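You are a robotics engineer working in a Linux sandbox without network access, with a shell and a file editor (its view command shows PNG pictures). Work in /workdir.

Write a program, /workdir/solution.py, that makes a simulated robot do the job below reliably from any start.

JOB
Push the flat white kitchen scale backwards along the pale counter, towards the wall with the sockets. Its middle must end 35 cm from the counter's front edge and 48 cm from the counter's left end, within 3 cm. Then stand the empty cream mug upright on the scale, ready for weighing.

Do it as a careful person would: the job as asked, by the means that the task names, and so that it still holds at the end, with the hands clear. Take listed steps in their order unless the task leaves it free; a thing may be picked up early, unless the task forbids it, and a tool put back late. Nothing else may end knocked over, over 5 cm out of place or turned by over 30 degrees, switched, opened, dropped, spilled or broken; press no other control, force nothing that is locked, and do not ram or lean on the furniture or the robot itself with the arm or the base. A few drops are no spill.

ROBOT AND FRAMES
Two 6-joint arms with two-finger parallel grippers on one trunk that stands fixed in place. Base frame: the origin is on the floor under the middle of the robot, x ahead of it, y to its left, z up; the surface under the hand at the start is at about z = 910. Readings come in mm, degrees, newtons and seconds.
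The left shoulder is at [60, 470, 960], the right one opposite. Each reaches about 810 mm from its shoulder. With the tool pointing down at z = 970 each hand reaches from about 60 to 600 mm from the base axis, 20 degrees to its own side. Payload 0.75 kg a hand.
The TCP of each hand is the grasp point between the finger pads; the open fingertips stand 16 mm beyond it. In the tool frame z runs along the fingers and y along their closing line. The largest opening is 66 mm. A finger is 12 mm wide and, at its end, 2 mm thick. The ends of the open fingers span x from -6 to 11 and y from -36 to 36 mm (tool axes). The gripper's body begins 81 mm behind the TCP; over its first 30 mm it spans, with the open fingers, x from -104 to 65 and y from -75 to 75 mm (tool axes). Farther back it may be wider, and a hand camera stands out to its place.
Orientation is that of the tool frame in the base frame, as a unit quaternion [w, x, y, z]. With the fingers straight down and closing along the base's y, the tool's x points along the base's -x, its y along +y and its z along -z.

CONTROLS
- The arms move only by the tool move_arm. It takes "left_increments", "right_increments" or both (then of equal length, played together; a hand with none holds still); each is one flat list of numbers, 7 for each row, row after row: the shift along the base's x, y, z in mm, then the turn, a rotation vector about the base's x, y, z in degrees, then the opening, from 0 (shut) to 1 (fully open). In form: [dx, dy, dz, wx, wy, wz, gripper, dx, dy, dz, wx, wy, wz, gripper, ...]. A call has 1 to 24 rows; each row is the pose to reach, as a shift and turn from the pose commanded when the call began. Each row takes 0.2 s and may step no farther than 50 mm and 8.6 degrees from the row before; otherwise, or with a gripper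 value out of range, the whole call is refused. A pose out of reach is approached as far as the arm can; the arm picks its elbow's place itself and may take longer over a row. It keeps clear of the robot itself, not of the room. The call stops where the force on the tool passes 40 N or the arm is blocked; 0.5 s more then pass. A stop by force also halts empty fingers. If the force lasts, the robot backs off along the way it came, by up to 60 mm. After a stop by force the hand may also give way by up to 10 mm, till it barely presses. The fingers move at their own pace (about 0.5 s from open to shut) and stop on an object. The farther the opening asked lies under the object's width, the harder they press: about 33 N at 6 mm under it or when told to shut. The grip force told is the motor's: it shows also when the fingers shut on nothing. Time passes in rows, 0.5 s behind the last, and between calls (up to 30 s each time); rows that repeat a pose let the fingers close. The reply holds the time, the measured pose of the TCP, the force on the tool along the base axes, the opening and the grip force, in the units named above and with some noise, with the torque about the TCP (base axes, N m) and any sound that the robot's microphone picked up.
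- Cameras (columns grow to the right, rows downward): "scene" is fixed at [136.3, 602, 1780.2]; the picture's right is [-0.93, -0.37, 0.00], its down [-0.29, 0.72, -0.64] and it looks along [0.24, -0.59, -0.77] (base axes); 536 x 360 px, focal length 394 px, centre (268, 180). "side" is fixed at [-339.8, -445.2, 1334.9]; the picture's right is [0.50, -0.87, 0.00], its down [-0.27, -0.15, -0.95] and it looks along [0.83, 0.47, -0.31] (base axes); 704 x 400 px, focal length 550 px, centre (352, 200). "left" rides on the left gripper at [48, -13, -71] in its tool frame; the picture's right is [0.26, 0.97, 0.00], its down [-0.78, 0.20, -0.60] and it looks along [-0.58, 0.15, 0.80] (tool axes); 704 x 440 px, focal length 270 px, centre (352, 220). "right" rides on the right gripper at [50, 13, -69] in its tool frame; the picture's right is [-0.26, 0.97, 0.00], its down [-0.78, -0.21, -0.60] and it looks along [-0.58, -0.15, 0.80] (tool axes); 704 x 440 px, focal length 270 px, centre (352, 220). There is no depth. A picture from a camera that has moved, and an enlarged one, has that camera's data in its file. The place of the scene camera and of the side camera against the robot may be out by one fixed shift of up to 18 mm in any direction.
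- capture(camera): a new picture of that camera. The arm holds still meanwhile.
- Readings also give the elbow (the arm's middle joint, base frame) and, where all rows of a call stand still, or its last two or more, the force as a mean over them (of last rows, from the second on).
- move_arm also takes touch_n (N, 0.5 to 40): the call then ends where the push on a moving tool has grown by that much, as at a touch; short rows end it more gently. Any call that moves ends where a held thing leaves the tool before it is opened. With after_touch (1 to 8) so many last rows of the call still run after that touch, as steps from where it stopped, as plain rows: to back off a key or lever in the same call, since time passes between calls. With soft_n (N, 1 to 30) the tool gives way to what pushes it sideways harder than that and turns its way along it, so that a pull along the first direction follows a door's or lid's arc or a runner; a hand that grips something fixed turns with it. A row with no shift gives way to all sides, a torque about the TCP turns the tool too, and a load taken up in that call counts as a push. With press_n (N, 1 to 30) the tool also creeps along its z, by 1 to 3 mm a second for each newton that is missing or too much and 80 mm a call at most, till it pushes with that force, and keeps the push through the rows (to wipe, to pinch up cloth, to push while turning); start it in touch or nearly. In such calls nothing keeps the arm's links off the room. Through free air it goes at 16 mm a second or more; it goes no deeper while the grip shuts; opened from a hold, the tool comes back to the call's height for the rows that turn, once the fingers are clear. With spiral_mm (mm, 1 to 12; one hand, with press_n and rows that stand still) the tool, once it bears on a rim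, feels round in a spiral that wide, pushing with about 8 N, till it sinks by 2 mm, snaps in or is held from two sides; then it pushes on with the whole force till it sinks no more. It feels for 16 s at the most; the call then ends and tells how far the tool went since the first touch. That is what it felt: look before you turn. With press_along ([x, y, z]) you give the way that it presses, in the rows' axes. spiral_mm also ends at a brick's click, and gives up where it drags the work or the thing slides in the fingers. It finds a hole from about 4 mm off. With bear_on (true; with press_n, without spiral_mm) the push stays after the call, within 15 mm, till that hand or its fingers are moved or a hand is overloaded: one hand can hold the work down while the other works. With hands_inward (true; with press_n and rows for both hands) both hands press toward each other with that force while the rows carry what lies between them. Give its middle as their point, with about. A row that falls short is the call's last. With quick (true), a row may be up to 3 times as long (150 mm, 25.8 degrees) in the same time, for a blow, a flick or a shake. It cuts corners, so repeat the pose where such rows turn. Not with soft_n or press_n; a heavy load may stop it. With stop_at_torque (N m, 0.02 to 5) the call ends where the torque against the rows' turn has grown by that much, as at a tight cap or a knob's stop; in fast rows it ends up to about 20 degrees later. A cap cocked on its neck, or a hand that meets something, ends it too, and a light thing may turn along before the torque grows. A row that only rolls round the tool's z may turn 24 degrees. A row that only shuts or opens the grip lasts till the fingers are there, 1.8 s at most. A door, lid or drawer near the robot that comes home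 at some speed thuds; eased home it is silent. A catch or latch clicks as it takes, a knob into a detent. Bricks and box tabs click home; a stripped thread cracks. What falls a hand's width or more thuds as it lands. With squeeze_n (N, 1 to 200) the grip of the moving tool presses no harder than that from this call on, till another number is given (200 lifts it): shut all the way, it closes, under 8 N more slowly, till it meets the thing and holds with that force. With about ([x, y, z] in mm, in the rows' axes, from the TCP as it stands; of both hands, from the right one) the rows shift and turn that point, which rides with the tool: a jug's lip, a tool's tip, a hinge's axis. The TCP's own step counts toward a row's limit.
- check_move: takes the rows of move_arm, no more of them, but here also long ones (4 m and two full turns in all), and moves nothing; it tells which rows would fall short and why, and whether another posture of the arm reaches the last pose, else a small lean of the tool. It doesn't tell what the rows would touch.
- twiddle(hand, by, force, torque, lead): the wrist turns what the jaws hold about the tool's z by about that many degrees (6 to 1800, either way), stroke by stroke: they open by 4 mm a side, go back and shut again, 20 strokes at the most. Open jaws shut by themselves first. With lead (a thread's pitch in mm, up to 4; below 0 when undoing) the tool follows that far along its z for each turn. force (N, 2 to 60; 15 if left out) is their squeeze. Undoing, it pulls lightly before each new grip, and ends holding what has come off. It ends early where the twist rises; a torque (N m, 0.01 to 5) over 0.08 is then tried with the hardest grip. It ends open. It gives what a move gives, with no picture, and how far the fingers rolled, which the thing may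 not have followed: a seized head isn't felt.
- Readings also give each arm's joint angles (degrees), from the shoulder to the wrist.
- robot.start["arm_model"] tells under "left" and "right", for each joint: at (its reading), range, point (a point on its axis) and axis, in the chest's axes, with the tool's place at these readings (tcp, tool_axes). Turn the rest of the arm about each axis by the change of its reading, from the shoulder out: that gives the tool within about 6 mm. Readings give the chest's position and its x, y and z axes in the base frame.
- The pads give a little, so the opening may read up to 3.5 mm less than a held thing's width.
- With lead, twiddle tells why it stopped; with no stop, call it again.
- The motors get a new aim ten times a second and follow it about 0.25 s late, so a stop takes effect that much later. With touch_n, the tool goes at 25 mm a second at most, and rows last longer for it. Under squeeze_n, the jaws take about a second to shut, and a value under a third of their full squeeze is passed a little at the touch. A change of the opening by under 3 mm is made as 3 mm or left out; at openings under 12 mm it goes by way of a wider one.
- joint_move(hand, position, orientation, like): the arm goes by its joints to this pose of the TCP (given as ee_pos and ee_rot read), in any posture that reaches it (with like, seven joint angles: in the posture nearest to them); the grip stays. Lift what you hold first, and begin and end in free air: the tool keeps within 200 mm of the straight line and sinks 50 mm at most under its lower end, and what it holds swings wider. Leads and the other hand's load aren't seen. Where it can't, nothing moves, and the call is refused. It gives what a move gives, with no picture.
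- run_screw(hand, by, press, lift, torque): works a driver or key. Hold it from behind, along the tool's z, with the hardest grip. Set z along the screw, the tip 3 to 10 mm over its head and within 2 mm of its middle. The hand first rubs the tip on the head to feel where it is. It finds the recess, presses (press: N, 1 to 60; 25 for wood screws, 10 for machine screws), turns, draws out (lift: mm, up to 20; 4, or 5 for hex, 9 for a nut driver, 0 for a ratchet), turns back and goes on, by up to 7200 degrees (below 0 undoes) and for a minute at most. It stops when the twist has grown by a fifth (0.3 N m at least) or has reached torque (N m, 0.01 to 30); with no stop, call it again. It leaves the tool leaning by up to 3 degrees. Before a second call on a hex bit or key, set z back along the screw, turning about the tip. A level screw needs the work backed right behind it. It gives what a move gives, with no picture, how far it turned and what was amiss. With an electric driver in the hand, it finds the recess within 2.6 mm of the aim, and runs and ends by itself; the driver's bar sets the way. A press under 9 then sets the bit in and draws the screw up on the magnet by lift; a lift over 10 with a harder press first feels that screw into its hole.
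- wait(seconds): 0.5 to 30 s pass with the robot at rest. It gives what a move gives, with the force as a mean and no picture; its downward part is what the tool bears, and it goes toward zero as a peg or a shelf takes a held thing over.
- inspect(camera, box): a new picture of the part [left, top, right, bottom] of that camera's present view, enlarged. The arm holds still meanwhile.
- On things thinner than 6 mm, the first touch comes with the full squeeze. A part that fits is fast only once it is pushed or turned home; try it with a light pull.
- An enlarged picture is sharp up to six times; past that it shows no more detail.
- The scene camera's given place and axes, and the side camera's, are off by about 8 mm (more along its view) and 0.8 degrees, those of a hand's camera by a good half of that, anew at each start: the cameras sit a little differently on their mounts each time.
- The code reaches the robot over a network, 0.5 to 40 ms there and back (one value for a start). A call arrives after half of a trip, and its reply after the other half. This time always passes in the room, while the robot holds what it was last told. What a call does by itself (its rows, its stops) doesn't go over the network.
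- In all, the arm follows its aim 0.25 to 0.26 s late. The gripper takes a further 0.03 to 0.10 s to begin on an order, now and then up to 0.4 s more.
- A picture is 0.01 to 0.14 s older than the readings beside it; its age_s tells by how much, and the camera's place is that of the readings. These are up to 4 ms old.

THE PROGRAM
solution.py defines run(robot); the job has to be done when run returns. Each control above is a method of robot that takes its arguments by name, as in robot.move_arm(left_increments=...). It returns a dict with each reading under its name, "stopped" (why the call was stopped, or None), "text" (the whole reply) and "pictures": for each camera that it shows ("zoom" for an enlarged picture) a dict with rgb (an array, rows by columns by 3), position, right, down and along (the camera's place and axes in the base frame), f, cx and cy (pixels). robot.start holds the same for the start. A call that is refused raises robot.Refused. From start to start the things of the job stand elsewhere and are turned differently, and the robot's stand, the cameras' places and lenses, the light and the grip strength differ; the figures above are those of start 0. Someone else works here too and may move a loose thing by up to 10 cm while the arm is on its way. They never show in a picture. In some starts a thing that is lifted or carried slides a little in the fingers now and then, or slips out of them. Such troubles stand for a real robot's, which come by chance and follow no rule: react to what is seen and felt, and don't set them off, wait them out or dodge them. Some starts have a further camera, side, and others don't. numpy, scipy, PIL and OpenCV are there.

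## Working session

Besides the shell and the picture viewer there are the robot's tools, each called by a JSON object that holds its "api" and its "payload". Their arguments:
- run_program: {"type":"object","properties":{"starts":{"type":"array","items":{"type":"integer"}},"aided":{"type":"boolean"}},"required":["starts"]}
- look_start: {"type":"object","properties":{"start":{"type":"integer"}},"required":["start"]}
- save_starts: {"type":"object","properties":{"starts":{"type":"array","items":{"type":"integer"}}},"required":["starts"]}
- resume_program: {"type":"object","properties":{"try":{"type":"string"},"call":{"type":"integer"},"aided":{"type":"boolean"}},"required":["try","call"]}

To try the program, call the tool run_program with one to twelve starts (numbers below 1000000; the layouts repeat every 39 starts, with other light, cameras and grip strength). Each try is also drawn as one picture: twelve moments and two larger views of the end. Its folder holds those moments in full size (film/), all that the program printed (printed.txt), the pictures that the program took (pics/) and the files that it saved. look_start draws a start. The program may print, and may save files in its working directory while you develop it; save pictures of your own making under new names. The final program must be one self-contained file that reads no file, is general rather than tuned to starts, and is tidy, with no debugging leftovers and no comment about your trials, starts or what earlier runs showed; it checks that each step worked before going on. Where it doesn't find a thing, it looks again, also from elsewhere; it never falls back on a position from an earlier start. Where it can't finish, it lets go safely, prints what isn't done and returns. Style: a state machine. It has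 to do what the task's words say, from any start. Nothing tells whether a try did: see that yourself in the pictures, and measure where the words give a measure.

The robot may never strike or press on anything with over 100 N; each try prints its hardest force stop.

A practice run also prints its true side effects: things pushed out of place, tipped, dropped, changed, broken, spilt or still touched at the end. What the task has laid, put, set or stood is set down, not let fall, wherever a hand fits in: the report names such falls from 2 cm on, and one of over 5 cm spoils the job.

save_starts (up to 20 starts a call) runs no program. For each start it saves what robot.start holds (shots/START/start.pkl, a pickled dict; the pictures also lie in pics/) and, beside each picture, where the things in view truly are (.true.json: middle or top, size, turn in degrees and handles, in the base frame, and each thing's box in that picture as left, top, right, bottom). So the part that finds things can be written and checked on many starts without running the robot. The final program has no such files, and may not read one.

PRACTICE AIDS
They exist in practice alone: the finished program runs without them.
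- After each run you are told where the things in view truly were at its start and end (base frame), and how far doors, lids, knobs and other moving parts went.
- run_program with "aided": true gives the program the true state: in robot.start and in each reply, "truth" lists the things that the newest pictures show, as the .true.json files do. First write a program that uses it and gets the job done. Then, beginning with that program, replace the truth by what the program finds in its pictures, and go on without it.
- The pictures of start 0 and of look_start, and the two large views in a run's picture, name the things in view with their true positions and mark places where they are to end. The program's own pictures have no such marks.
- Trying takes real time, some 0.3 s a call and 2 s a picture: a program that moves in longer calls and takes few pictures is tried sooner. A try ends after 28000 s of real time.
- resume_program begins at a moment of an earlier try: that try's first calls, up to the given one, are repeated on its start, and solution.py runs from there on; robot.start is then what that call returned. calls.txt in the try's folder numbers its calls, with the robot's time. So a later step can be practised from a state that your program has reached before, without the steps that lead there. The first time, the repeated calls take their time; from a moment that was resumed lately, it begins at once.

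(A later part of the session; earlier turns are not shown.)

```bash
cd /workdir; ls -la dev runs; wc -l dev/p*.py; cat dev/p1_head.py dev/p2_view.py
```

```text
dev:
total 164
drwxr-xr-x 2 agent agent  4096 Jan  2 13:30 .
drwxr-xr-x 8 agent agent  4096 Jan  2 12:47 ..
-rw-r--r-- 1 agent agent  1716 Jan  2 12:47 base.py
-rw-r--r-- 1 agent agent  1594 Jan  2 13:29 data.py
-rw-r--r-- 1 agent agent  2750 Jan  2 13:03 exp1.py
-rw-r--r-- 1 agent agent  4968 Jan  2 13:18 exp2.py
-rw-r--r-- 1 agent agent  3345 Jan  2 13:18 exp3.py
-rw-r--r-- 1 agent agent  1233 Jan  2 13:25 exp4.py
-rw-r--r-- 1 agent agent  1368 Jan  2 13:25 harness.py
-rw-r--r-- 1 agent agent  2371 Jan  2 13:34 lag.py
-rw-r--r-- 1 agent agent   967 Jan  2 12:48 m1.py
-rw-r--r-- 1 agent agent  1398 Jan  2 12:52 m2.py
-rw-r--r-- 1 agent agent  1584 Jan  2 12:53 m3.py
-rw-r--r-- 1 agent agent  4113 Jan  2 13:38 p1_head.py
-rw-r--r-- 1 agent agent  5156 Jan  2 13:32 p2_view.py
-rw-r--r-- 1 agent agent  5757 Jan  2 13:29 p3_scale.py
-rw-r--r-- 1 agent agent  5078 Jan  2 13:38 p4_corner.py
-rw-r--r-- 1 agent agent  7062 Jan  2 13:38 p5_mug.py
-rw-r--r-- 1 agent agent 10209 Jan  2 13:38 p6_arm.py
-rw-r--r-- 1 agent agent 15274 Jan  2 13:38 p7_plan.py
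-rw-r--r-- 1 agent agent  1336 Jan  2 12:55 t1.py
-rw-r--r-- 1 agent agent  2048 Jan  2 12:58 t2.py
-rw-r--r-- 1 agent agent   800 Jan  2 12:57 t3.py
-rw-r--r-- 1 agent agent  1043 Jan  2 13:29 t4.py
-rw-r--r-- 1 agent agent  1085 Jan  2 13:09 t5.py
-rw-r--r-- 1 agent agent   538 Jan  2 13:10 t6.py
-rw-r--r-- 1 agent agent   774 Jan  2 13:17 t7.py
-rw-r--r-- 1 agent agent  1309 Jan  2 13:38 t8.py
-rw-r--r-- 1 agent agent  2009 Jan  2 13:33 t9.py
-rw-r--r-- 1 agent agent   698 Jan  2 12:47 tile.py

runs:
total 76
drwxr-xr-x 19 agent agent 4096 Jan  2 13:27 .
drwxr-xr-x  8 agent agent 4096 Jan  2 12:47 ..
drwxr-xr-x  4 agent agent 4096 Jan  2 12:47 002_start0
drwxr-xr-x  4 agent agent 4096 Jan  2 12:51 003_start0
drwxr-xr-x  4 agent agent 4096 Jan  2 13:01 004_start1
drwxr-xr-x  4 agent agent 4096 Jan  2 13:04 005_start1
drwxr-xr-x  4 agent agent 4096 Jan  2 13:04 005_start14
drwxr-xr-x  4 agent agent 4096 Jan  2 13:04 005_start6
drwxr-xr-x  4 agent agent 4096 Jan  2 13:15 006_start0
drwxr-xr-x  4 agent agent 4096 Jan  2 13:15 006_start14
drwxr-xr-x  4 agent agent 4096 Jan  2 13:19 007_start0
drwxr-xr-x  4 agent agent 4096 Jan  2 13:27 008_start12
drwxr-xr-x  4 agent agent 4096 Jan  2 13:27 008_start15
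drwxr-xr-x  4 agent agent 4096 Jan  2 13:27 008_start17
drwxr-xr-x  4 agent agent 4096 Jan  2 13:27 008_start19
drwxr-xr-x  4 agent agent 4096 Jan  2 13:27 008_start2
drwxr-xr-x  4 agent agent 4096 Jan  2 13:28 008_start4
drwxr-xr-x  4 agent agent 4096 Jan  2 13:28 008_start7
drwxr-xr-x  4 agent agent 4096 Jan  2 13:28 008_start8
  132 dev/p1_head.py
  122 dev/p2_view.py
  107 dev/p3_scale.py
   88 dev/p4_corner.py
  125 dev/p5_mug.py
  179 dev/p6_arm.py
  306 dev/p7_plan.py
 1059 total
"""Pushes the kitchen scale to its place on the counter, then stands the cream mug on it.

Lengths are in mm and angles in radians, in the base frame unless a name says otherwise.
The arms' readings are a little off, so every contact is aimed from a close picture in which
the thing itself shows how the hand really stands.
"""
from collections import Counter
from dataclasses import dataclass, replace
from itertools import permutations, product

import cv2
import numpy as np
from scipy.optimize import least_squares
from scipy.spatial.transform import Rotation

rad = np.radians
UP = np.array([0.0, 0.0, 1.0])

COUNTER_Z = 910.0
COUNTER_FRONT = 275.0
FREE_AIR_X, FREE_AIR_Z = 520.0, COUNTER_Z + 135.0

# The front edge is rounded: its middle lies this far behind the outline that shows from above.
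EDGE_ROUNDING = 6.0
GOAL_FROM_CORNER = np.array([350.0 + EDGE_ROUNDING, -480.0])
GOAL_TOLERANCE = 30.0

# The scale's own axes: x from the display to the logo, y to the left, origin in its middle.
SCALE_HALF = np.array([110.0, 85.0])
SCALE_CORNER_RADIUS = 20.0
SCALE_Z = COUNTER_Z + 18.0
DISPLAY, DISPLAY_HALF = np.array([-86.0, 0.0]), np.array([12.0, 30.0])
BUTTON, BUTTON_RADIUS = np.array([-86.0, -55.0]), 8.8
LOGO, LOGO_HALF = np.array([92.0, 0.0]), np.array([3.0, 20.5])

MUG_RADIUS, MUG_WALL, MUG_HEIGHT, HANDLE_REACH = 39.0, 4.0, 95.0, 77.0
MUG_DEPTH = 89.0

# Corners of the open finger on the tool's +y side: back root, back tip, front tip, front root.
FINGER = np.array([[18.0, 63.0, -42.0], [8.4, 33.0, 16.0], [-2.0, 33.0, 16.0], [-23.0, 38.5, -42.0]])
FULL_OPENING = 66.0

# How far a hand's camera may be from its reading: in height, and tilted about x and y.
CAMERA_SLACK = np.array([5.0, rad(3), rad(3)])


# ---------------------------------------------------------------- geometry

def turn(axis, angle):
    """Rotation matrices about the x (0), y (1) or z (2) axis."""
    angle = np.asarray(angle, float)
    i, j = (axis + 1) % 3, (axis + 2) % 3
    m = np.zeros(angle.shape + (3, 3))
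    m[..., axis, axis] = 1.0
    m[..., i, i] = m[..., j, j] = np.cos(angle)
    m[..., j, i], m[..., i, j] = np.sin(angle), -np.sin(angle)
    return m


def rotation(vector):
    return Rotation.from_rotvec(vector).as_matrix()


def rotation_vector(matrix):
    return Rotation.from_matrix(matrix).as_rotvec()


def wrap(angle):
    return (angle + np.pi) % (2 * np.pi) - np.pi


def norm(v):
    return np.linalg.norm(v, axis=-1)


def unit(v):
    return v / np.maximum(norm(v), 1e-9)[..., None]


def direction(angle):
    return np.stack([np.cos(angle), np.sin(angle)], -1)


def bearing(v):
    return np.arctan2(v[..., 1], v[..., 0])


def at_height(xy, z):
    xy = np.asarray(xy, float)
    return np.stack(np.broadcast_arrays(xy[..., 0], xy[..., 1], z), -1)


def grid(*axes):
    return np.stack(np.meshgrid(*axes, indexing="ij"), -1)


def span(half, step):
    count = int(round(half / step))
    return np.arange(-count, count + 1) * float(step)


@dataclass
class Place:
    """A position and a heading on the counter."""
    xy: np.ndarray
    yaw: float = 0.0

    def outward(self, local):
        return self.xy + np.asarray(local) @ turn(2, self.yaw)[:2, :2].T

    def inward(self, xy):
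        return (np.asarray(xy) - self.xy) @ turn(2, self.yaw)[:2, :2]



@dataclass
class Mug(Place):
    """A standing mug: its axis, the bearing of its handle (None if unknown) and its rim's height."""
    rim: float = COUNTER_Z + MUG_HEIGHT

    def distance(self, points):
        above = points[..., 2] - self.rim
        body = np.hypot(np.maximum(norm(points[..., :2] - self.xy) - MUG_RADIUS, 0), np.maximum(above, 0))
        return np.minimum(body, self.handle_distance(points))

    def handle_distance(self, points):
        if self.yaw is None:
            level = norm(points[..., :2] - self.xy) - HANDLE_REACH
        else:
            local = self.inward(points[..., :2])
            level = np.hypot(local[..., 0] - np.clip(local[..., 0], MUG_RADIUS, HANDLE_REACH - 6), local[..., 1]) - 6
        return np.hypot(np.maximum(level, 0), np.maximum(points[..., 2] - self.rim + 8, 0))

# ---------------------------------------------------------------- pictures

@dataclass
class View:
    """A picture with its camera; tone is the logarithm of the colours, which evens out the light."""
    tone: np.ndarray
    position: np.ndarray
    axes: np.ndarray
    focal: float
    centre: np.ndarray
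    free: np.ndarray

    @classmethod
    def of(cls, picture):
        tone = np.log(np.asarray(picture["rgb"], np.float32) + 10.0)
        axes = np.array([picture["right"], picture["down"], picture["along"]], float).T
        return cls(tone, np.array(picture["position"], float), rotation(rotation_vector(axes)), picture["f"],
                   np.array([picture["cx"], picture["cy"]]) - 0.5, np.ones(tone.shape[:2], np.float32))

    def corrected(self, shift, twist):
        return replace(self, position=self.position + shift, axes=rotation(twist) @ self.axes)

    def project(self, points):
        local = (points - self.position) @ self.axes
        return self.centre + self.focal * local[..., :2] / np.maximum(local[..., 2:], 1e-3)

    def sees(self, points):
        return pick(self.free, self.project(points)) > 0.99

    def tones(self, points):
        return pick(self.tone, self.project(points))[self.sees(points)]

    def without(self, points):
        """The view with what lies within these points left out."""
        outline = cv2.convexHull(np.clip(self.project(points.reshape(-1, 3)), -2e4, 2e4).astype(np.int32))
        return replace(self, free=cv2.fillConvexPoly(self.free.copy(), outline, 0))

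    def pixel_size(self, point):
        return float((point - self.position) @ self.axes[:, 2]) / self.focal


def pick(image, pixels):
    """The image's values at these pixels, zero outside it."""
    flat = np.clip(pixels, -1e4, 1e4).reshape(-1, 2).astype(np.float32)
    rows = np.pad(flat, ((0, -len(flat) % 1024), (0, 0))).reshape(-1, 1024, 2)
    values = cv2.remap(image, rows, None, cv2.INTER_LINEAR)
    return values.reshape((-1,) + image.shape[2:])[:len(flat)].reshape(pixels.shape[:-1] + image.shape[2:])


def blur(image, sigma):
    return cv2.GaussianBlur(image, (0, 0), sigma)


def grey(tone):
    return tone.mean(-1)


def green(tone):
    return tone[..., 1] - (tone[..., 0] + tone[..., 2]) / 2


def yellow(tone):
    return (tone[..., 0] + tone[..., 1]) / 2 - tone[..., 2]


def peak_offset(before, peak, after):
    """Where a parabola through three samples peaks, from the middle one."""
    return np.clip(0.5 * (after - before) / np.maximum(2 * peak - before - after, 1e-9), -0.5, 0.5)


def across(view, points, tangents):
    """Pixels of points on a contour and the contour's normals in the picture."""
    pixels = view.project(points)
    along = unit(view.project(points + 0.5 * tangents) - pixels)
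    return pixels, np.stack([along[..., 1], -along[..., 0]], -1)


def steps(image, pixels, normals, width=1.0):
    return pick(image, pixels + width * normals) - pick(image, pixels - width * normals)


def nearest_edges(response, pixels, normals, reach):
    """Where the response peaks along each normal, within reach pixels, and how strongly."""
    offsets = span(reach + 0.5, 0.5)
    values = response(pixels[:, None] + offsets[:, None] * normals[:, None], normals[:, None])
    best = 1 + np.argmax((values * np.exp(-0.5 * (offsets / reach) ** 2))[:, 1:-1], 1)
    before, peak, after = (values[np.arange(len(best)), best + k] for k in (-1, 0, 1))
    return pixels + (offsets[best] + 0.5 * peak_offset(before, peak, after))[:, None] * normals, peak


def finger_contour():
    """Points and tangents on the fingers' outlines near their tips, the finger to their right."""
    points, tangents = [], []
    for side in (1, -1):
        root, back, front, toe = FINGER * [1, side, 1]
        for a, b, reach in ((back, root, 0.5), (front, back, 0.8), (front, toe, 0.4)):
            sense = -side if b is toe else side
            for share in np.linspace(0.2 if b is back else 0.04, reach, 9):
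                points.append(a + share * (b - a))
                tangents.append(sense * unit(b - a))
    return np.array(points), np.array(tangents)


def mount_shift(view):
    """How far a hand's camera (a view in tool axes) is off its mount, from the open fingers; or None."""
    image = grey(blur(view.tone, 1.0))
    points, tangents = finger_contour()
    shifts = grid(span(14, 1.25), span(12, 1.25), span(16, 2)).reshape(-1, 3)
    pixels, normals = across(view, points - shifts[:, None], tangents)
    score = np.minimum(steps(image, pixels, normals, 3.5), 0.6).mean(1)
    shift = shifts[np.argmax(score)]
    for reach in (4, 2):
        pixels, normals = across(view, points - shift, tangents)
        edges, strength = nearest_edges(lambda p, n: steps(image, p, n), pixels, normals, reach)
        weight = np.clip(strength / 0.3, 0, 1)
        fit = least_squares(lambda s: weight * ((view.project(points - s) - edges) * normals).sum(1),
                            shift, loss="cauchy")
        shift = fit.x
    agree = ((strength > 0.2) & (np.abs(fit.fun) < 1.5)).reshape(6, -1).mean(1)
    return shift if agree.min() > 0.5 and agree.mean() > 0.8 else None
```

```bash
cd /workdir; cat dev/p3_scale.py dev/p4_corner.py
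```

```text
# ---------------------------------------------------------------- finding the scale

def scale_outline(count=48, margin=0.0):
    ring = direction((np.arange(count) + 0.5) * 2 * np.pi / count)
    return np.sign(ring) * (SCALE_HALF - SCALE_CORNER_RADIUS) + (SCALE_CORNER_RADIUS + margin) * ring


def scale_print(local, softness):
    """How dark and how green the scale's top is at these points of it."""
    def box(middle, half):
        return np.prod(1 / (1 + np.exp(np.clip((np.abs(local - middle) - half) / softness, -30, 30))), -1)

    def disc(middle, radius):
        return 1 / (1 + np.exp(np.clip((norm(local - middle) - radius) / softness, -30, 30)))

    display, digits = box(DISPLAY, DISPLAY_HALF), box(DISPLAY, [7.0, 15.0])
    dark = (0.35 * display + 0.4 * digits + 1.2 * disc(BUTTON, BUTTON_RADIUS) - 0.5 * disc(BUTTON, 3.5)
            + 0.35 * box(LOGO, LOGO_HALF))
    return dark.astype(np.float32), display.astype(np.float32)


def correlate(image, template):
    return cv2.matchTemplate(np.ascontiguousarray(image, np.float32), template, cv2.TM_CCOEFF_NORMED)


def scale_candidates(view, around, reach):
    """Likely places of the scale with their scores, by its green display with the dark button beside it."""
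    step, middle = 2.5, DISPLAY + [0.0, -17.0]
    smooth = blur(view.tone, 0.7)
    cells = around + grid(span(reach[0], step), span(reach[1], step))
    pixels = view.project(at_height(cells, SCALE_Z))
    free = (pick(view.free, pixels) > 0.99).astype(np.float32)
    greenness = green(pick(smooth, pixels)) * free
    greenness = free * (blur(greenness, 3) / (blur(free, 3) + 1e-3) - blur(greenness, 16) / (blur(free, 16) + 1e-3))
    peaks = np.argwhere((greenness == cv2.dilate(greenness, np.ones((15, 15)))) & (greenness > 0.005))
    dark, display = scale_print(middle + grid(span(17.5, step), span(55, step)), 1.0)
    window = middle + grid(span(17.5 + 10, step), span(55 + 25, step)) - DISPLAY
    yaws = rad(np.arange(-180, 180, 6))
    found = []
    for peak in sorted(map(tuple, peaks), key=lambda p: -greenness[p])[:25]:
        points = cells[peak] + np.einsum("kij,abj->kabi", turn(2, yaws)[:, :2, :2], window)
        tones = pick(smooth, view.project(at_height(points, SCALE_Z)))
        scores = np.array([correlate(-grey(t), dark) + correlate(green(t), display) for t in tones]) / 2
        k, i, j = np.unravel_index(np.argmax(scores), scores.shape)
        offset = (np.array([i, j]) - (np.array(scores.shape[1:]) - 1) / 2) * step
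        found.append((scores[k, i, j], Place(Place(cells[peak], yaws[k]).outward(offset - DISPLAY), yaws[k])))
    return sorted(found, key=lambda f: -f[0])


# Marks on the scale's top: middle, height, half size of the patch round it, blur for matching.
SCALE_MARKS = {"left end": (DISPLAY + [0, 28], SCALE_Z, (17, 9), 1.0),
               "right end": (DISPLAY - [0, 26], SCALE_Z, (17, 7.5), 1.0),
               "button": (BUTTON, SCALE_Z + 1.8, (13, 13), 1.0),
               "logo": (LOGO, SCALE_Z, (9, 30), 2.0)}


def mark_point(scale, name):
    return at_height(scale.outward(SCALE_MARKS[name][0]), SCALE_MARKS[name][1])


def match_mark(view, scale, name, reach):
    """The pixel at which one of the scale's marks lies, within reach mm of its expected place; or None."""
    middle, height, half, smoothing = SCALE_MARKS[name]
    step, size = 0.5, view.pixel_size(mark_point(scale, name))
    window = middle + grid(span(half[0] + reach, step), span(half[1] + reach, step))
    pixels = view.project(at_height(scale.outward(window), height))
    dark, _ = scale_print(middle + grid(span(half[0], step), span(half[1], step)), max(0.35, 0.55 * size))
    scores = correlate(blur(-grey(pick(view.tone, pixels)), smoothing), dark)
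    covered = (pick(view.free, pixels) < 0.99).astype(np.float32)
    scores[cv2.matchTemplate(covered, np.ones_like(dark), cv2.TM_CCORR) > 0.5] = -1
    i, j = np.unravel_index(np.argmax(scores), scores.shape)
    if not (0 < i < len(scores) - 1 and 0 < j < len(scores[0]) - 1 and scores[i, j] > 0.6):
        return None
    cell = np.array([i + peak_offset(*scores[i - 1:i + 2, j]), j + peak_offset(*scores[i, j - 1:j + 2])])
    return view.project(at_height(scale.outward(middle + (cell - (np.array(scores.shape) - 1) / 2) * step), height))


def mark_errors(view, scale, marks):
    noise = 0.2 + 0.1 / abs(view.pixel_size(at_height(scale.xy, SCALE_Z)))
    return np.concatenate([view.project(mark_point(scale, name)) - pixel for name, pixel in marks.items()]) / noise


def fit_scale(view, scale):
    """Refines the scale's place and the camera's height and tilt together.

    Gives the corrected view, the place and the pixels of the marks that were found; or None."""
    def unpack(p):
        return view.corrected(p[3] * UP, [p[4], p[5], 0.0]), Place(p[:2], p[2])

    p = np.array([*scale.xy, scale.yaw, 0.0, 0.0, 0.0])
    for reaches in ((9, 9, 9, 0), (3, 3, 3, 22), (2, 2, 2, 3)):
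        marks = {name: match_mark(*unpack(p), name, reach) for name, reach in zip(SCALE_MARKS, reaches) if reach}
        marks = {name: pixel for name, pixel in marks.items() if pixel is not None}
        if len(marks) < 2:
            return None
        fit = least_squares(lambda p: np.concatenate([mark_errors(*unpack(p), marks), p[3:] / CAMERA_SLACK]),
                            p, x_scale=[1, 1, 0.01, 1, 0.01, 0.01])
        p = fit.x
    return (*unpack(p), marks) if len(marks) > 2 and fit.cost < 15 else None


def find_scale(view, around, reach):
    """The best fit of the scale in a hand's picture, or None."""
    fits = [fit_scale(view, place) for score, place in scale_candidates(view, around, reach)[:3] if score > 0.4]
    return max(filter(None, fits), key=lambda fit: len(fit[2]), default=None)


# ---------------------------------------------------------------- finding the counter's corner

def edge_contrast(smooth, pixels, normals):
    """The change of colour across a contour; soft shading counts for little."""
    return steps(smooth, pixels, normals, 1.6) - 0.15 * steps(smooth, pixels, normals, 6.0)


def edge_map(view, smooth, frame, xs, ys, axis):
    """For points of the counter's plane: how surely an edge along one of the frame's axes passes there,
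    and whether the point is in sight."""
    pixels, normals = across(view, at_height(frame.outward(grid(xs, ys)), COUNTER_Z), turn(2, frame.yaw)[:, axis])
    seen = (pick(view.free, pixels + 6 * normals) > 0.99) & (pick(view.free, pixels - 6 * normals) > 0.99)
    change = cv2.blur(edge_contrast(smooth, pixels, normals) * seen[..., None], (1, 5) if axis == 0 else (5, 1))
    return np.clip((norm(change) - 0.025) / 0.05, 0, 1) * seen, seen


def share(sure, seen, axis, least):
    return sure.sum(axis) / np.maximum(seen.sum(axis), least)


def find_front(view, smooth, scale):
    """A point and the heading of the counter's front edge: the first long edge in front of the scale."""
    xs, ys, yaws = np.arange(-500.0, -20.0, 2.0), np.arange(-150.0, 400.0, 5.0), rad(span(10, 0.5))
    lines = np.array([share(*edge_map(view, smooth, Place(scale.xy, yaw), xs, ys, 1), 1, 40) for yaw in yaws])
    strong = np.flatnonzero(lines.max(0) > max(0.6, 0.75 * lines.max()))
    if not len(strong):
        return None
    near = slice(max(strong[-1] - 9, 0), strong[-1] + 1)
    k, i = np.unravel_index(np.argmax(blur(lines, 1.0)[:, near]), lines[:, near].shape)
    return Place(Place(scale.xy, yaws[k]).outward([xs[near][i], 0.0]), yaws[k])


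def find_corner(view, smooth, front):
    """Where the front edge ends on the left and another edge runs back from it; or None."""
    ys = np.arange(150.0, 900.0, 2.0)
    sure, seen = edge_map(view, smooth, front, span(8, 2), ys, 1)
    runs, known = sure.max(0) * seen.all(0), seen.all(0)
    before = np.array([share(runs[max(j - 45, 0):j], known[max(j - 45, 0):j], 0, 20) for j in range(len(ys))])
    after = np.array([share(runs[j + 5:j + 35], known[j + 5:j + 35], 0, 15) for j in range(len(ys))])
    ends = share(*edge_map(view, smooth, front, np.arange(15.0, 200.0, 5.0), ys, 0), 0, 16)
    score = blur((ends + 0.5 * before - 0.3 * after)[None], 1.0)[0]
    return Place(front.outward([0.0, ys[np.argmax(score)]]), front.yaw) if score.max() > 0.85 else None


def measure_counter(read, view, scale, marks, mugs):
    """Fits the scale, the counter's two edges and the camera together; the robot faces the counter squarely.

    read is the view as it was taken, view the one corrected by the scale's marks.
    Gives the view, the scale, the corner and how many mm the scale's distance from it may be off; or None."""
    tilt = np.array([view.position[2] - read.position[2], *rotation_vector(view.axes @ read.axes.T)[:2]])
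    view = view.without(at_height(scale.outward(scale_outline(margin=8)), [[COUNTER_Z], [SCALE_Z]]))
    for mug in mugs:
        view = view.without(mug_body(mug))
    smooth = blur(view.tone, 0.8)
    front = find_front(view, smooth, scale)
    corner = front and find_corner(view, smooth, front)
    if corner is None:
        return None
    local = np.concatenate([grid([0.0], -np.arange(15.0, 700.0, 8.0))[0], grid(np.arange(20.0, 260.0, 5.0), [0.0])[:, 0]])
    on_front = local[:, 0] == 0
    tangents = np.where(on_front[:, None], [0.0, 1.0, 0.0], [1.0, 0.0, 0.0])

    def unpack(p):
        return view.corrected(p[5] * UP, [p[6], p[7], 0.0]).corrected(0.0, p[8] * UP), Place(p[:2], p[2]), p[3:5]

    def errors(p):
        seen, place, xy = unpack(p)
        misses = weight * ((seen.project(at_height(xy + local, COUNTER_Z)) - edges) * normals).sum(1)
        return np.concatenate([0.5 * np.arctan(misses), mark_errors(seen, place, marks), (p[5:8] + tilt) / CAMERA_SLACK])

    squared = Place(view.position[:2], corner.yaw)
    p = np.array([*squared.xy + squared.inward(scale.xy), scale.yaw - corner.yaw,
                  *squared.xy + squared.inward(corner.xy), 0.0, 0.0, 0.0, -corner.yaw])
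    for reach in (4, 2):
        pixels, normals = across(unpack(p)[0], at_height(p[3:5] + local, COUNTER_Z), tangents)
        edges, strength = nearest_edges(lambda q, n: norm(edge_contrast(smooth, q, n)), pixels, normals, reach)
        free = pick(view.free, pixels + 5 * normals) * pick(view.free, pixels - 5 * normals) > 0.99
        weight = np.clip((strength - 0.03) / 0.06, 0, 1) * free
        fit = least_squares(errors, p, x_scale=[1, 1, 0.01, 1, 1, 1, 0.01, 0.01, 0.01])
        p = fit.x
    good = (weight > 0.3) & (np.abs(fit.fun[:len(local)]) < 0.4)
    if any(good[part].sum() < max(least, 0.5 * free[part].sum()) for part, least in ((on_front, 20), (~on_front, 10))):
        return None
    spread = np.linalg.inv(fit.jac.T @ fit.jac)
    seen, place, xy = unpack(p)
    return replace(seen, free=read.free), place, xy, np.sqrt(np.trace(spread[:2, :2] + spread[3:5, 3:5] - 2 * spread[:2, 3:5]))
```

```bash
cd /workdir; cat dev/p5_mug.py dev/p6_arm.py
```

```text
# ---------------------------------------------------------------- finding the mugs

RING = direction(np.arange(48) * 2 * np.pi / 48)


def rim_candidates(view, around, reach, height):
    """Middles of circles as wide as a mug's rim at this height, the roundest first."""
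    step = 1.5
    cells = around + grid(span(reach[0] + 45, step), span(reach[1] + 45, step))
    pixels = view.project(at_height(cells, height))
    free = cv2.erode((pick(view.free, pixels) > 0.99).astype(np.float32), np.ones((5, 5)))
    dx, dy = np.gradient(blur(pick(view.tone, pixels), 1.0), axis=(0, 1))
    weight = free / ((dx ** 2 + dy ** 2).sum(-1) + 0.02 ** 2)
    offsets = grid(span(45, step), span(45, step))
    band = np.exp(-0.5 * ((norm(offsets) - MUG_RADIUS + MUG_WALL / 2) / 2.5) ** 2)
    band, twice = band / band.sum(), 2 * bearing(offsets)
    score = (cv2.filter2D((dx ** 2 - dy ** 2).sum(-1) * weight, -1, band * np.cos(twice))
             + cv2.filter2D((2 * dx * dy).sum(-1) * weight, -1, band * np.sin(twice)))
    score /= np.maximum(cv2.filter2D(free, -1, band), 0.6)
    peaks = np.argwhere((score == cv2.dilate(score, np.ones((15, 15)))) & (score > 0.15))
    return sorted(((score[tuple(p)], cells[tuple(p)]) for p in peaks), key=lambda c: -c[0])[:8]


def mug_body(mug):
    return at_height(mug.xy + (MUG_RADIUS + 2) * RING, [[mug.rim], [mug.rim - MUG_HEIGHT]])


def counter_tones(view, mug):
    points = at_height(mug.xy + np.concatenate([r * RING for r in (55, 80, 105, 130, 155)]), COUNTER_Z)
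    return view.without(mug_body(mug)).tones(points[points[:, 0] > COUNTER_FRONT + 15])


def mug_kind(view, mug):
    """Tells "cream" from "other" mugs by their colours against the counter's; None if it is no mug."""
    around = counter_tones(view, mug)
    inside = view.tones(at_height(mug.xy + np.concatenate([r * RING for r in (24, 28, 32)]), mug.rim))
    outside = view.tones(at_height(mug.xy + MUG_RADIUS * RING, [[mug.rim - 4], [mug.rim - 25], [mug.rim - 50]]))
    if min(len(around), len(inside), len(outside)) < 20:
        return None
    creamy = np.percentile(yellow(inside), 25) - np.median(yellow(around))
    bluish = np.median(yellow(around)) - np.percentile(yellow(outside), 8)
    if creamy > 0.06 and bluish < 0.07:
        return "cream"
    return "other" if creamy > -0.08 and bluish > 0.13 and np.median(grey(inside)) < np.median(grey(around)) else None


def find_handle(view, mug, sign):
    """The bearing of a handle that is more (sign 1) or less (-1) yellow than what lies beside it; or None."""
    angles = rad(np.arange(0, 360, 3))
    arc = np.array([[48, 12], [54, 13], [60, 16], [66, 23], [70, 33], [71, 45]])
    local = arc[:, None, :1] * [1, 0] + np.array([0, 13, -13])[:, None] * [0, 1]
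    points = at_height(mug.xy + np.einsum("kij,abj->kabi", turn(2, angles)[:, :2, :2], local), mug.rim - arc[:, 1:])
    tint = sign * pick(yellow(blur(view.tone, 1.0)), view.project(points))
    seen = view.without(mug_body(mug)).sees(points).all(-1)
    ridge = tint[..., 0] - (tint[..., 1:].max(-1) + tint[..., 1:].mean(-1)) / 2
    score = blur(np.tile(share(np.clip(ridge, -0.2, 0.2) * seen, seen, 1, 4), 3)[None], 1.5)[0, len(angles):-len(angles)]
    best = np.argmax(score)
    elsewhere = np.abs(wrap(angles - angles[best])) > rad(25)
    clear = score[best] > max(0.03, 2.2 * score[elsewhere].max()) and (seen.sum(1) >= 3).mean() > 0.6
    return wrap(angles[best]) if clear else None


def mug_contour(eye, mug):
    """Points and tangents of the edges that a mug shows to an eye, and which of them lie inside it.

    The tangents run so that the mug's middle is on the same side of all of them."""
    radial, tangents = at_height(RING, 0.0), at_height(RING @ [[0, -1], [1, 0]], 0.0)
    lip = at_height(mug.xy, mug.rim - MUG_WALL / 2) + (MUG_RADIUS - MUG_WALL / 2) * radial
    near_side = ((eye - lip) * radial).sum(1) > 0
    lip = lip + np.where(near_side, -1, 1)[:, None] * MUG_WALL / 2 * unit(np.cross(eye - lip, tangents))
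    floor = at_height(mug.xy + (MUG_RADIUS - MUG_WALL) * RING, mug.rim - MUG_DEPTH)
    crossing = floor + (eye - floor) * MUG_DEPTH / (eye[2] - floor[0, 2])
    in_sight = norm(crossing[:, :2] - mug.xy) < MUG_RADIUS - 2.5 * MUG_WALL
    parts = [(lip, tangents, near_side), (floor[in_sight], tangents[in_sight], np.ones(in_sight.sum(), bool))]
    offset = eye[:2] - mug.xy
    if norm(offset) > 2 * MUG_RADIUS:
        for side in (1, -1):
            flank = mug.xy + MUG_RADIUS * direction(bearing(offset) + side * np.arccos(MUG_RADIUS / norm(offset)))
            parts.append((at_height(flank, mug.rim - np.arange(10.0, 80.0, 7.0)), np.tile(-side * UP, (10, 1)), np.zeros(10, bool)))
    return map(np.concatenate, zip(*parts))


def fit_mug(view, mug):
    """Refines a mug's place and the camera's height and tilt together. Gives view and mug, or None."""
    def unpack(p):
        return view.corrected(p[2] * UP, [p[3], p[4], 0.0]), replace(mug, xy=p[:2])

    def response(pixels, normals):
        return np.where(inner[:, None], 0.5 * steps(grey(smooth), pixels, normals, 1.2), -steps(creaminess, pixels, normals, 1.2))

    def errors(p):
        misses = ((unpack(p)[0].project(points + at_height(p[:2] - now.xy, 0.0)) - edges) * normals).sum(1)
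        return np.concatenate([np.arctan(weight * misses / (0.6 + 0.4 / size)), p[2:] / CAMERA_SLACK])

    size = view.pixel_size(at_height(mug.xy, mug.rim))
    smooth = blur(view.tone, max(0.8, 0.6 / size))
    creaminess = np.tanh((yellow(smooth) - np.median(yellow(counter_tones(view, mug))) - 0.06) / 0.06) * 0.06
    p = np.array([*mug.xy, 0.0, 0.0, 0.0])
    for reach in (6.0, 4.0, 2.0):
        seen, now = unpack(p)
        points, tangents, inner = mug_contour(seen.position, now)
        pixels, normals = across(seen, points, tangents)
        edges, strength = nearest_edges(response, pixels, normals, max(reach / size, 2.0))
        free = pick(view.free, pixels + 3 * normals) * pick(view.free, pixels - 3 * normals) > 0.99
        weight = np.clip(strength / 0.04, 0, 1) * free
        fit = least_squares(errors, p, x_scale=[1, 1, 1, 0.01, 0.01])
        p = fit.x
    good = ((weight > 0.4) & (np.abs(fit.fun[:len(weight)]) < 0.7))[:len(RING)]
    return unpack(p) if good.sum() > max(18, 0.6 * free[:len(RING)].sum()) else None


def find_mugs(view, scale, around, reach):
    """The standing mugs in a picture, as pairs of kind and mug, the clearest first."""
    found = []
    for score, xy in rim_candidates(view, around, reach, COUNTER_Z + MUG_HEIGHT):
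        mug = Mug(xy, None)
        if scale is not None and (np.abs(scale.inward(xy)) < SCALE_HALF).all():
            score, xy = (rim_candidates(view, xy, (10, 10), SCALE_Z + MUG_HEIGHT) or [(0.0, xy)])[0]
            mug = Mug(xy, None, SCALE_Z + MUG_HEIGHT)
        kind = mug_kind(view, mug) if score > 0.5 else None
        if kind and all(norm(mug.xy - other.xy) > 1.7 * MUG_RADIUS for _, other in found):
            found.append((kind, replace(mug, yaw=find_handle(view, mug, 1 if kind == "cream" else -1))))
    return found

# ---------------------------------------------------------------- the arms

def tool_axes(heading, tilt):
    """Fingers closing level, pointing along the heading and leaning by tilt from straight down."""
    return turn(2, heading) @ turn(1, np.pi - np.asarray(tilt, float))


def box_edges(low, high, spacing=14.0):
    corners = grid(*zip(low, high)).reshape(-1, 3)
    return np.unique(np.concatenate([np.linspace(a, b, 2 + int(norm(b - a) / spacing))
                                     for a in corners for b in corners if (a < b).sum() == 1 and (a <= b).all()]), axis=0)


def finger_points(opening):
    tip, root = box_edges([-2, 0, 16], [9, 2, 17]), box_edges([-25, 6, -43], [29, 29, -42], 60)
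    points = np.concatenate([np.linspace(tip, root, 5).reshape(-1, 3), box_edges([-20, 7, -76], [20, 29, -60], 60)])
    points = points + [0, opening / 2, 0]
    return np.concatenate([points, points * [1, -1, 1]])


def body_points(camera):
    return np.concatenate([box_edges([-20, -76, -100], [22, 76, -78], 20), box_edges(camera - 12, camera + 12, 30),
                           box_edges([-104, -22, -135], [-30, 22, -92], 40), box_edges([-30, -30, -215], [30, 30, -130], 90)])


def placed(points, position, axes):
    """Points given in tool axes, for each of the tool's poses."""
    return np.asarray(position)[..., None, :] + points @ np.swapaxes(axes, -1, -2)


def between(first, last, step):
    """Poses on the straight way from one pose to another, at most step mm and step / 6 degrees apart."""
    shift, twist = last[0] - first[0], rotation_vector(last[1] @ first[1].T)
    count = int(np.ceil(max(norm(shift) / step, norm(twist) / rad(step / 6), 1)))
    return [(first[0] + k / count * shift, rotation(k / count * twist) @ first[1]) for k in range(1, count + 1)]


class Arm:
    """One arm's geometry. Joints: waist, shoulder, elbow, forearm roll, wrist pitch, wrist roll."""
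    PLAY = rad([0.1, 0.85, 0.45, 0.15, 0.2, 0.15])

    def __init__(self, name, start):
        model = start["arm_model"][name]
        points = np.array(model["point"]) + start["chest position"]
        upper = points[3] - points[1]
        self.name, self.side = name, 1 if name == "left" else -1
        self.shoulder = points[1]
        self.upper, self.fore = norm(upper), norm(points[5] - points[3])
        self.hand = norm(np.array(model["tcp"]) - model["point"][5])
        self.crank = np.arccos(upper[2] / self.upper) * np.sign(upper[0]) - rad(model["at"][1])
        self.limits = rad(np.delete(model["range"], 2, 0))
        self.limits[4, 0] = rad(10)
        self.lag, self.sag = np.zeros(6), np.zeros(6)
        self.opening = FULL_OPENING
        self.read(start)
        self.aim = self.position, self.axes
        camera = View.of(start["pictures"][name])
        self.camera = replace(camera, position=(camera.position - self.position) @ self.axes, axes=self.axes.T @ camera.axes)
        self.mount_shift, self.droop = None, np.zeros(3)
        self.body = body_points(self.camera.position)

    def read(self, reply):
        w, x, y, z = reply[self.name + "_ee_rot"]
        self.position = np.array(reply[self.name + "_ee_pos"], float)
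        self.axes = Rotation.from_quat([x, y, z, w]).as_matrix()
        self.width = reply[self.name + "_width"]
        self.force = np.array(reply[self.name + "_force"], float)
        self.joints = self.solve(self.position, self.axes)[0]

    def hull(self, opening=FULL_OPENING):
        return np.concatenate([finger_points(opening), self.body])

    def arm_joints(self, wrist):
        """The first three joints for a place of the wrist, and the reach left over there."""
        d = wrist - self.shoulder
        full = self.upper + self.fore
        length = np.clip(norm(d), 60.0, full - 0.1)
        inner = np.arccos((self.upper ** 2 + length ** 2 - self.fore ** 2) / (2 * self.upper * length))
        bend = np.arccos((length ** 2 - self.upper ** 2 - self.fore ** 2) / (2 * self.upper * self.fore))
        lean = np.arctan2(norm(d[..., :2]), d[..., 2]) - inner
        return np.stack([bearing(d), lean - self.crank, bend + self.crank], -1), full - norm(d)

    def solve(self, position, axes):
        """Joints for tool poses, and the room they leave: mm of reach or degrees to a joint's end."""
        first, spare = self.arm_joints(position - self.hand * axes[..., 2])
        m = np.swapaxes(turn(2, first[..., 0]) @ turn(1, first[..., 1] + first[..., 2]), -1, -2) @ axes
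        last = np.stack([np.arctan2(m[..., 1, 2], m[..., 0, 2]), np.arccos(np.clip(m[..., 2, 2], -1, 1)),
                         np.arctan2(m[..., 2, 1], -m[..., 2, 0])], -1)
        joints = np.concatenate([first, last], -1)
        ends = np.degrees(np.minimum(joints - self.limits[:, 0], self.limits[:, 1] - joints).min(-1))
        return joints, np.minimum(spare, 3 * ends)

    def pose(self, joints):
        q = np.moveaxis(joints, -1, 0)
        waist = turn(2, q[0])
        fore = waist @ turn(1, q[1] + q[2])
        axes = fore @ turn(2, q[3]) @ turn(1, q[4]) @ turn(2, q[5])
        elbow = self.shoulder + self.upper * (waist @ turn(1, q[1] + self.crank))[..., 2]
        return elbow + self.fore * fore[..., 2] + self.hand * axes[..., 2], axes

    def line(self, position, axes, step=25.0):
        """Joints along a straight way to a pose."""
        return np.array([self.solve(*pose)[0] for pose in between((self.position, self.axes), (position, axes), step)])

    def swing(self, position, axes):
        """Joints along a way to a pose on which the hand stays in the free air over the counter's front."""
        share = np.linspace(0, 1, 200)[:, None]
        wrist = (1 - share) * (self.position - self.hand * self.axes[:, 2]) + share * (position - self.hand * axes[:, 2])
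        joints = self.joints + share * (self.solve(position, axes)[0] - self.joints)
        joints[:, :3] = self.arm_joints(wrist)[0]
        hull = placed(self.hull(), *self.pose(joints))
        for axis, sense, excess in ((2, 1, FREE_AIR_Z - hull[..., 2].min(1)), (0, -1, hull[..., 0].max(1) - FREE_AIR_X)):
            allowed = (1 - share[:, 0]) * max(excess[0], 0) + share[:, 0] * max(excess[-1], 0)
            wrist[:, axis] += sense * np.maximum(excess - allowed, 0)
        joints[:, :3] = self.arm_joints(wrist)[0]
        places, turns = self.pose(joints)
        effort = np.maximum(norm(np.diff(places, axis=0)) / 36, norm(rotation_vector(turns[1:] @ turns[:-1].swapaxes(1, 2))) / rad(6))
        effort = np.concatenate([[0], np.cumsum(effort + 1e-9)])
        count = int(np.ceil(effort[-1])) + 1
        marks = np.minimum(np.arange(1, count + 1) - 0.5, count - 1) / (count - 1) * effort[-1]
        return np.stack([np.interp(marks, effort, column) for column in joints.T], -1)

    def rows(self, path, opening):
        """Rows of move_arm for a path, each joint led by its sag and by the play that friction leaves."""
        origin, origin_axes = self.aim
        rows, last = [], self.joints
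        for joints in path:
            self.lag = np.clip(self.lag + 8 * (joints - last), -self.PLAY, self.PLAY)
            for self.aim in between(self.aim, self.pose(joints + self.lag + self.sag), 48.0):
                rows.append([*(self.aim[0] - origin), *np.degrees(rotation_vector(self.aim[1] @ origin_axes.T)),
                             opening / FULL_OPENING])
            last = joints
        return np.ravel(rows).tolist()

    def learn_sag(self):
        self.sag = self.solve(*self.aim)[0] - self.joints - self.lag

    def in_tool_axes(self, view):
        return replace(view, position=(view.position - self.position) @ self.axes, axes=self.axes.T @ view.axes)

    def free_picture(self, view, opening, slack):
        """One where a picture (a view in tool axes) isn't covered by the fingers."""
        free = np.ones(view.free.shape, np.uint8)
        for side in (1, -1):
            finger = FINGER + [0, (opening - FULL_OPENING) / 2, 0]
            points = np.concatenate([finger, finger[[0, 0, 3, 3]] + [[4, 0, -4], [0, 0, -25], [-2, 0, -6], [5, 0, -50]]])
            outline = cv2.convexHull(np.clip(view.project(points * [1, side, 1]), -2e4, 2e4).astype(np.int32))
            cv2.fillConvexPoly(free, outline, 0)
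        return cv2.erode(free, np.ones((2 * slack + 1,) * 2, np.uint8)).astype(np.float32)

    def margins(self, positions, axes, points):
        """By how many degrees these points would lie clear of the fingers and the picture's border, for each pose."""
        camera = self.camera.corrected(np.zeros(3) if self.mount_shift is None else self.mount_shift, self.droop)
        free = np.pad(self.free_picture(camera, FULL_OPENING, 0)[1:-1, 1:-1], 1).astype(np.uint8)
        pixels = camera.project((points - positions[:, None]) @ axes)
        stretch = (1 + (norm(pixels - camera.centre) / camera.focal) ** 2) ** 0.8
        return np.degrees(pick(cv2.distanceTransform(free, cv2.DIST_L2, 3), pixels) / camera.focal / stretch)

    def easy(self, positions, axes):
        """Those of the poses that the arm takes with ease."""
        joints, spare = self.solve(positions, axes)
        keep = (spare > 15) & (np.abs(joints[:, 3]) < rad(100)) & (np.abs(joints[:, 5]) < rad(160))
        return positions[keep], axes[keep]

    def lookouts(self, target, low, high, count=200000):
        """Poses with the camera in a box, looking more or less at the target."""
        random = np.random.default_rng(0)
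        eyes = random.uniform(low, high, (count, 3))
        along = unit(unit(target - eyes) + random.normal(0, 0.25, (count, 3)))
        right = unit(np.cross(along, at_height(direction(random.uniform(-np.pi, np.pi, count)), 0.0)))
        axes = np.stack([right, np.cross(along, right), along], -1) @ self.camera.axes.T
        return self.easy(eyes - axes @ self.camera.position, axes)

    def poses_over(self, position, axes, low, high, count=20000):
        """Poses over a given one by low to high mm, turned only a little against it."""
        random = np.random.default_rng(0)
        return self.easy(position + random.uniform([-120, -120, low], [120, 120, high], (count, 3)),
                         rotation(random.normal(0, rad(9), (count, 3))) @ axes)
```

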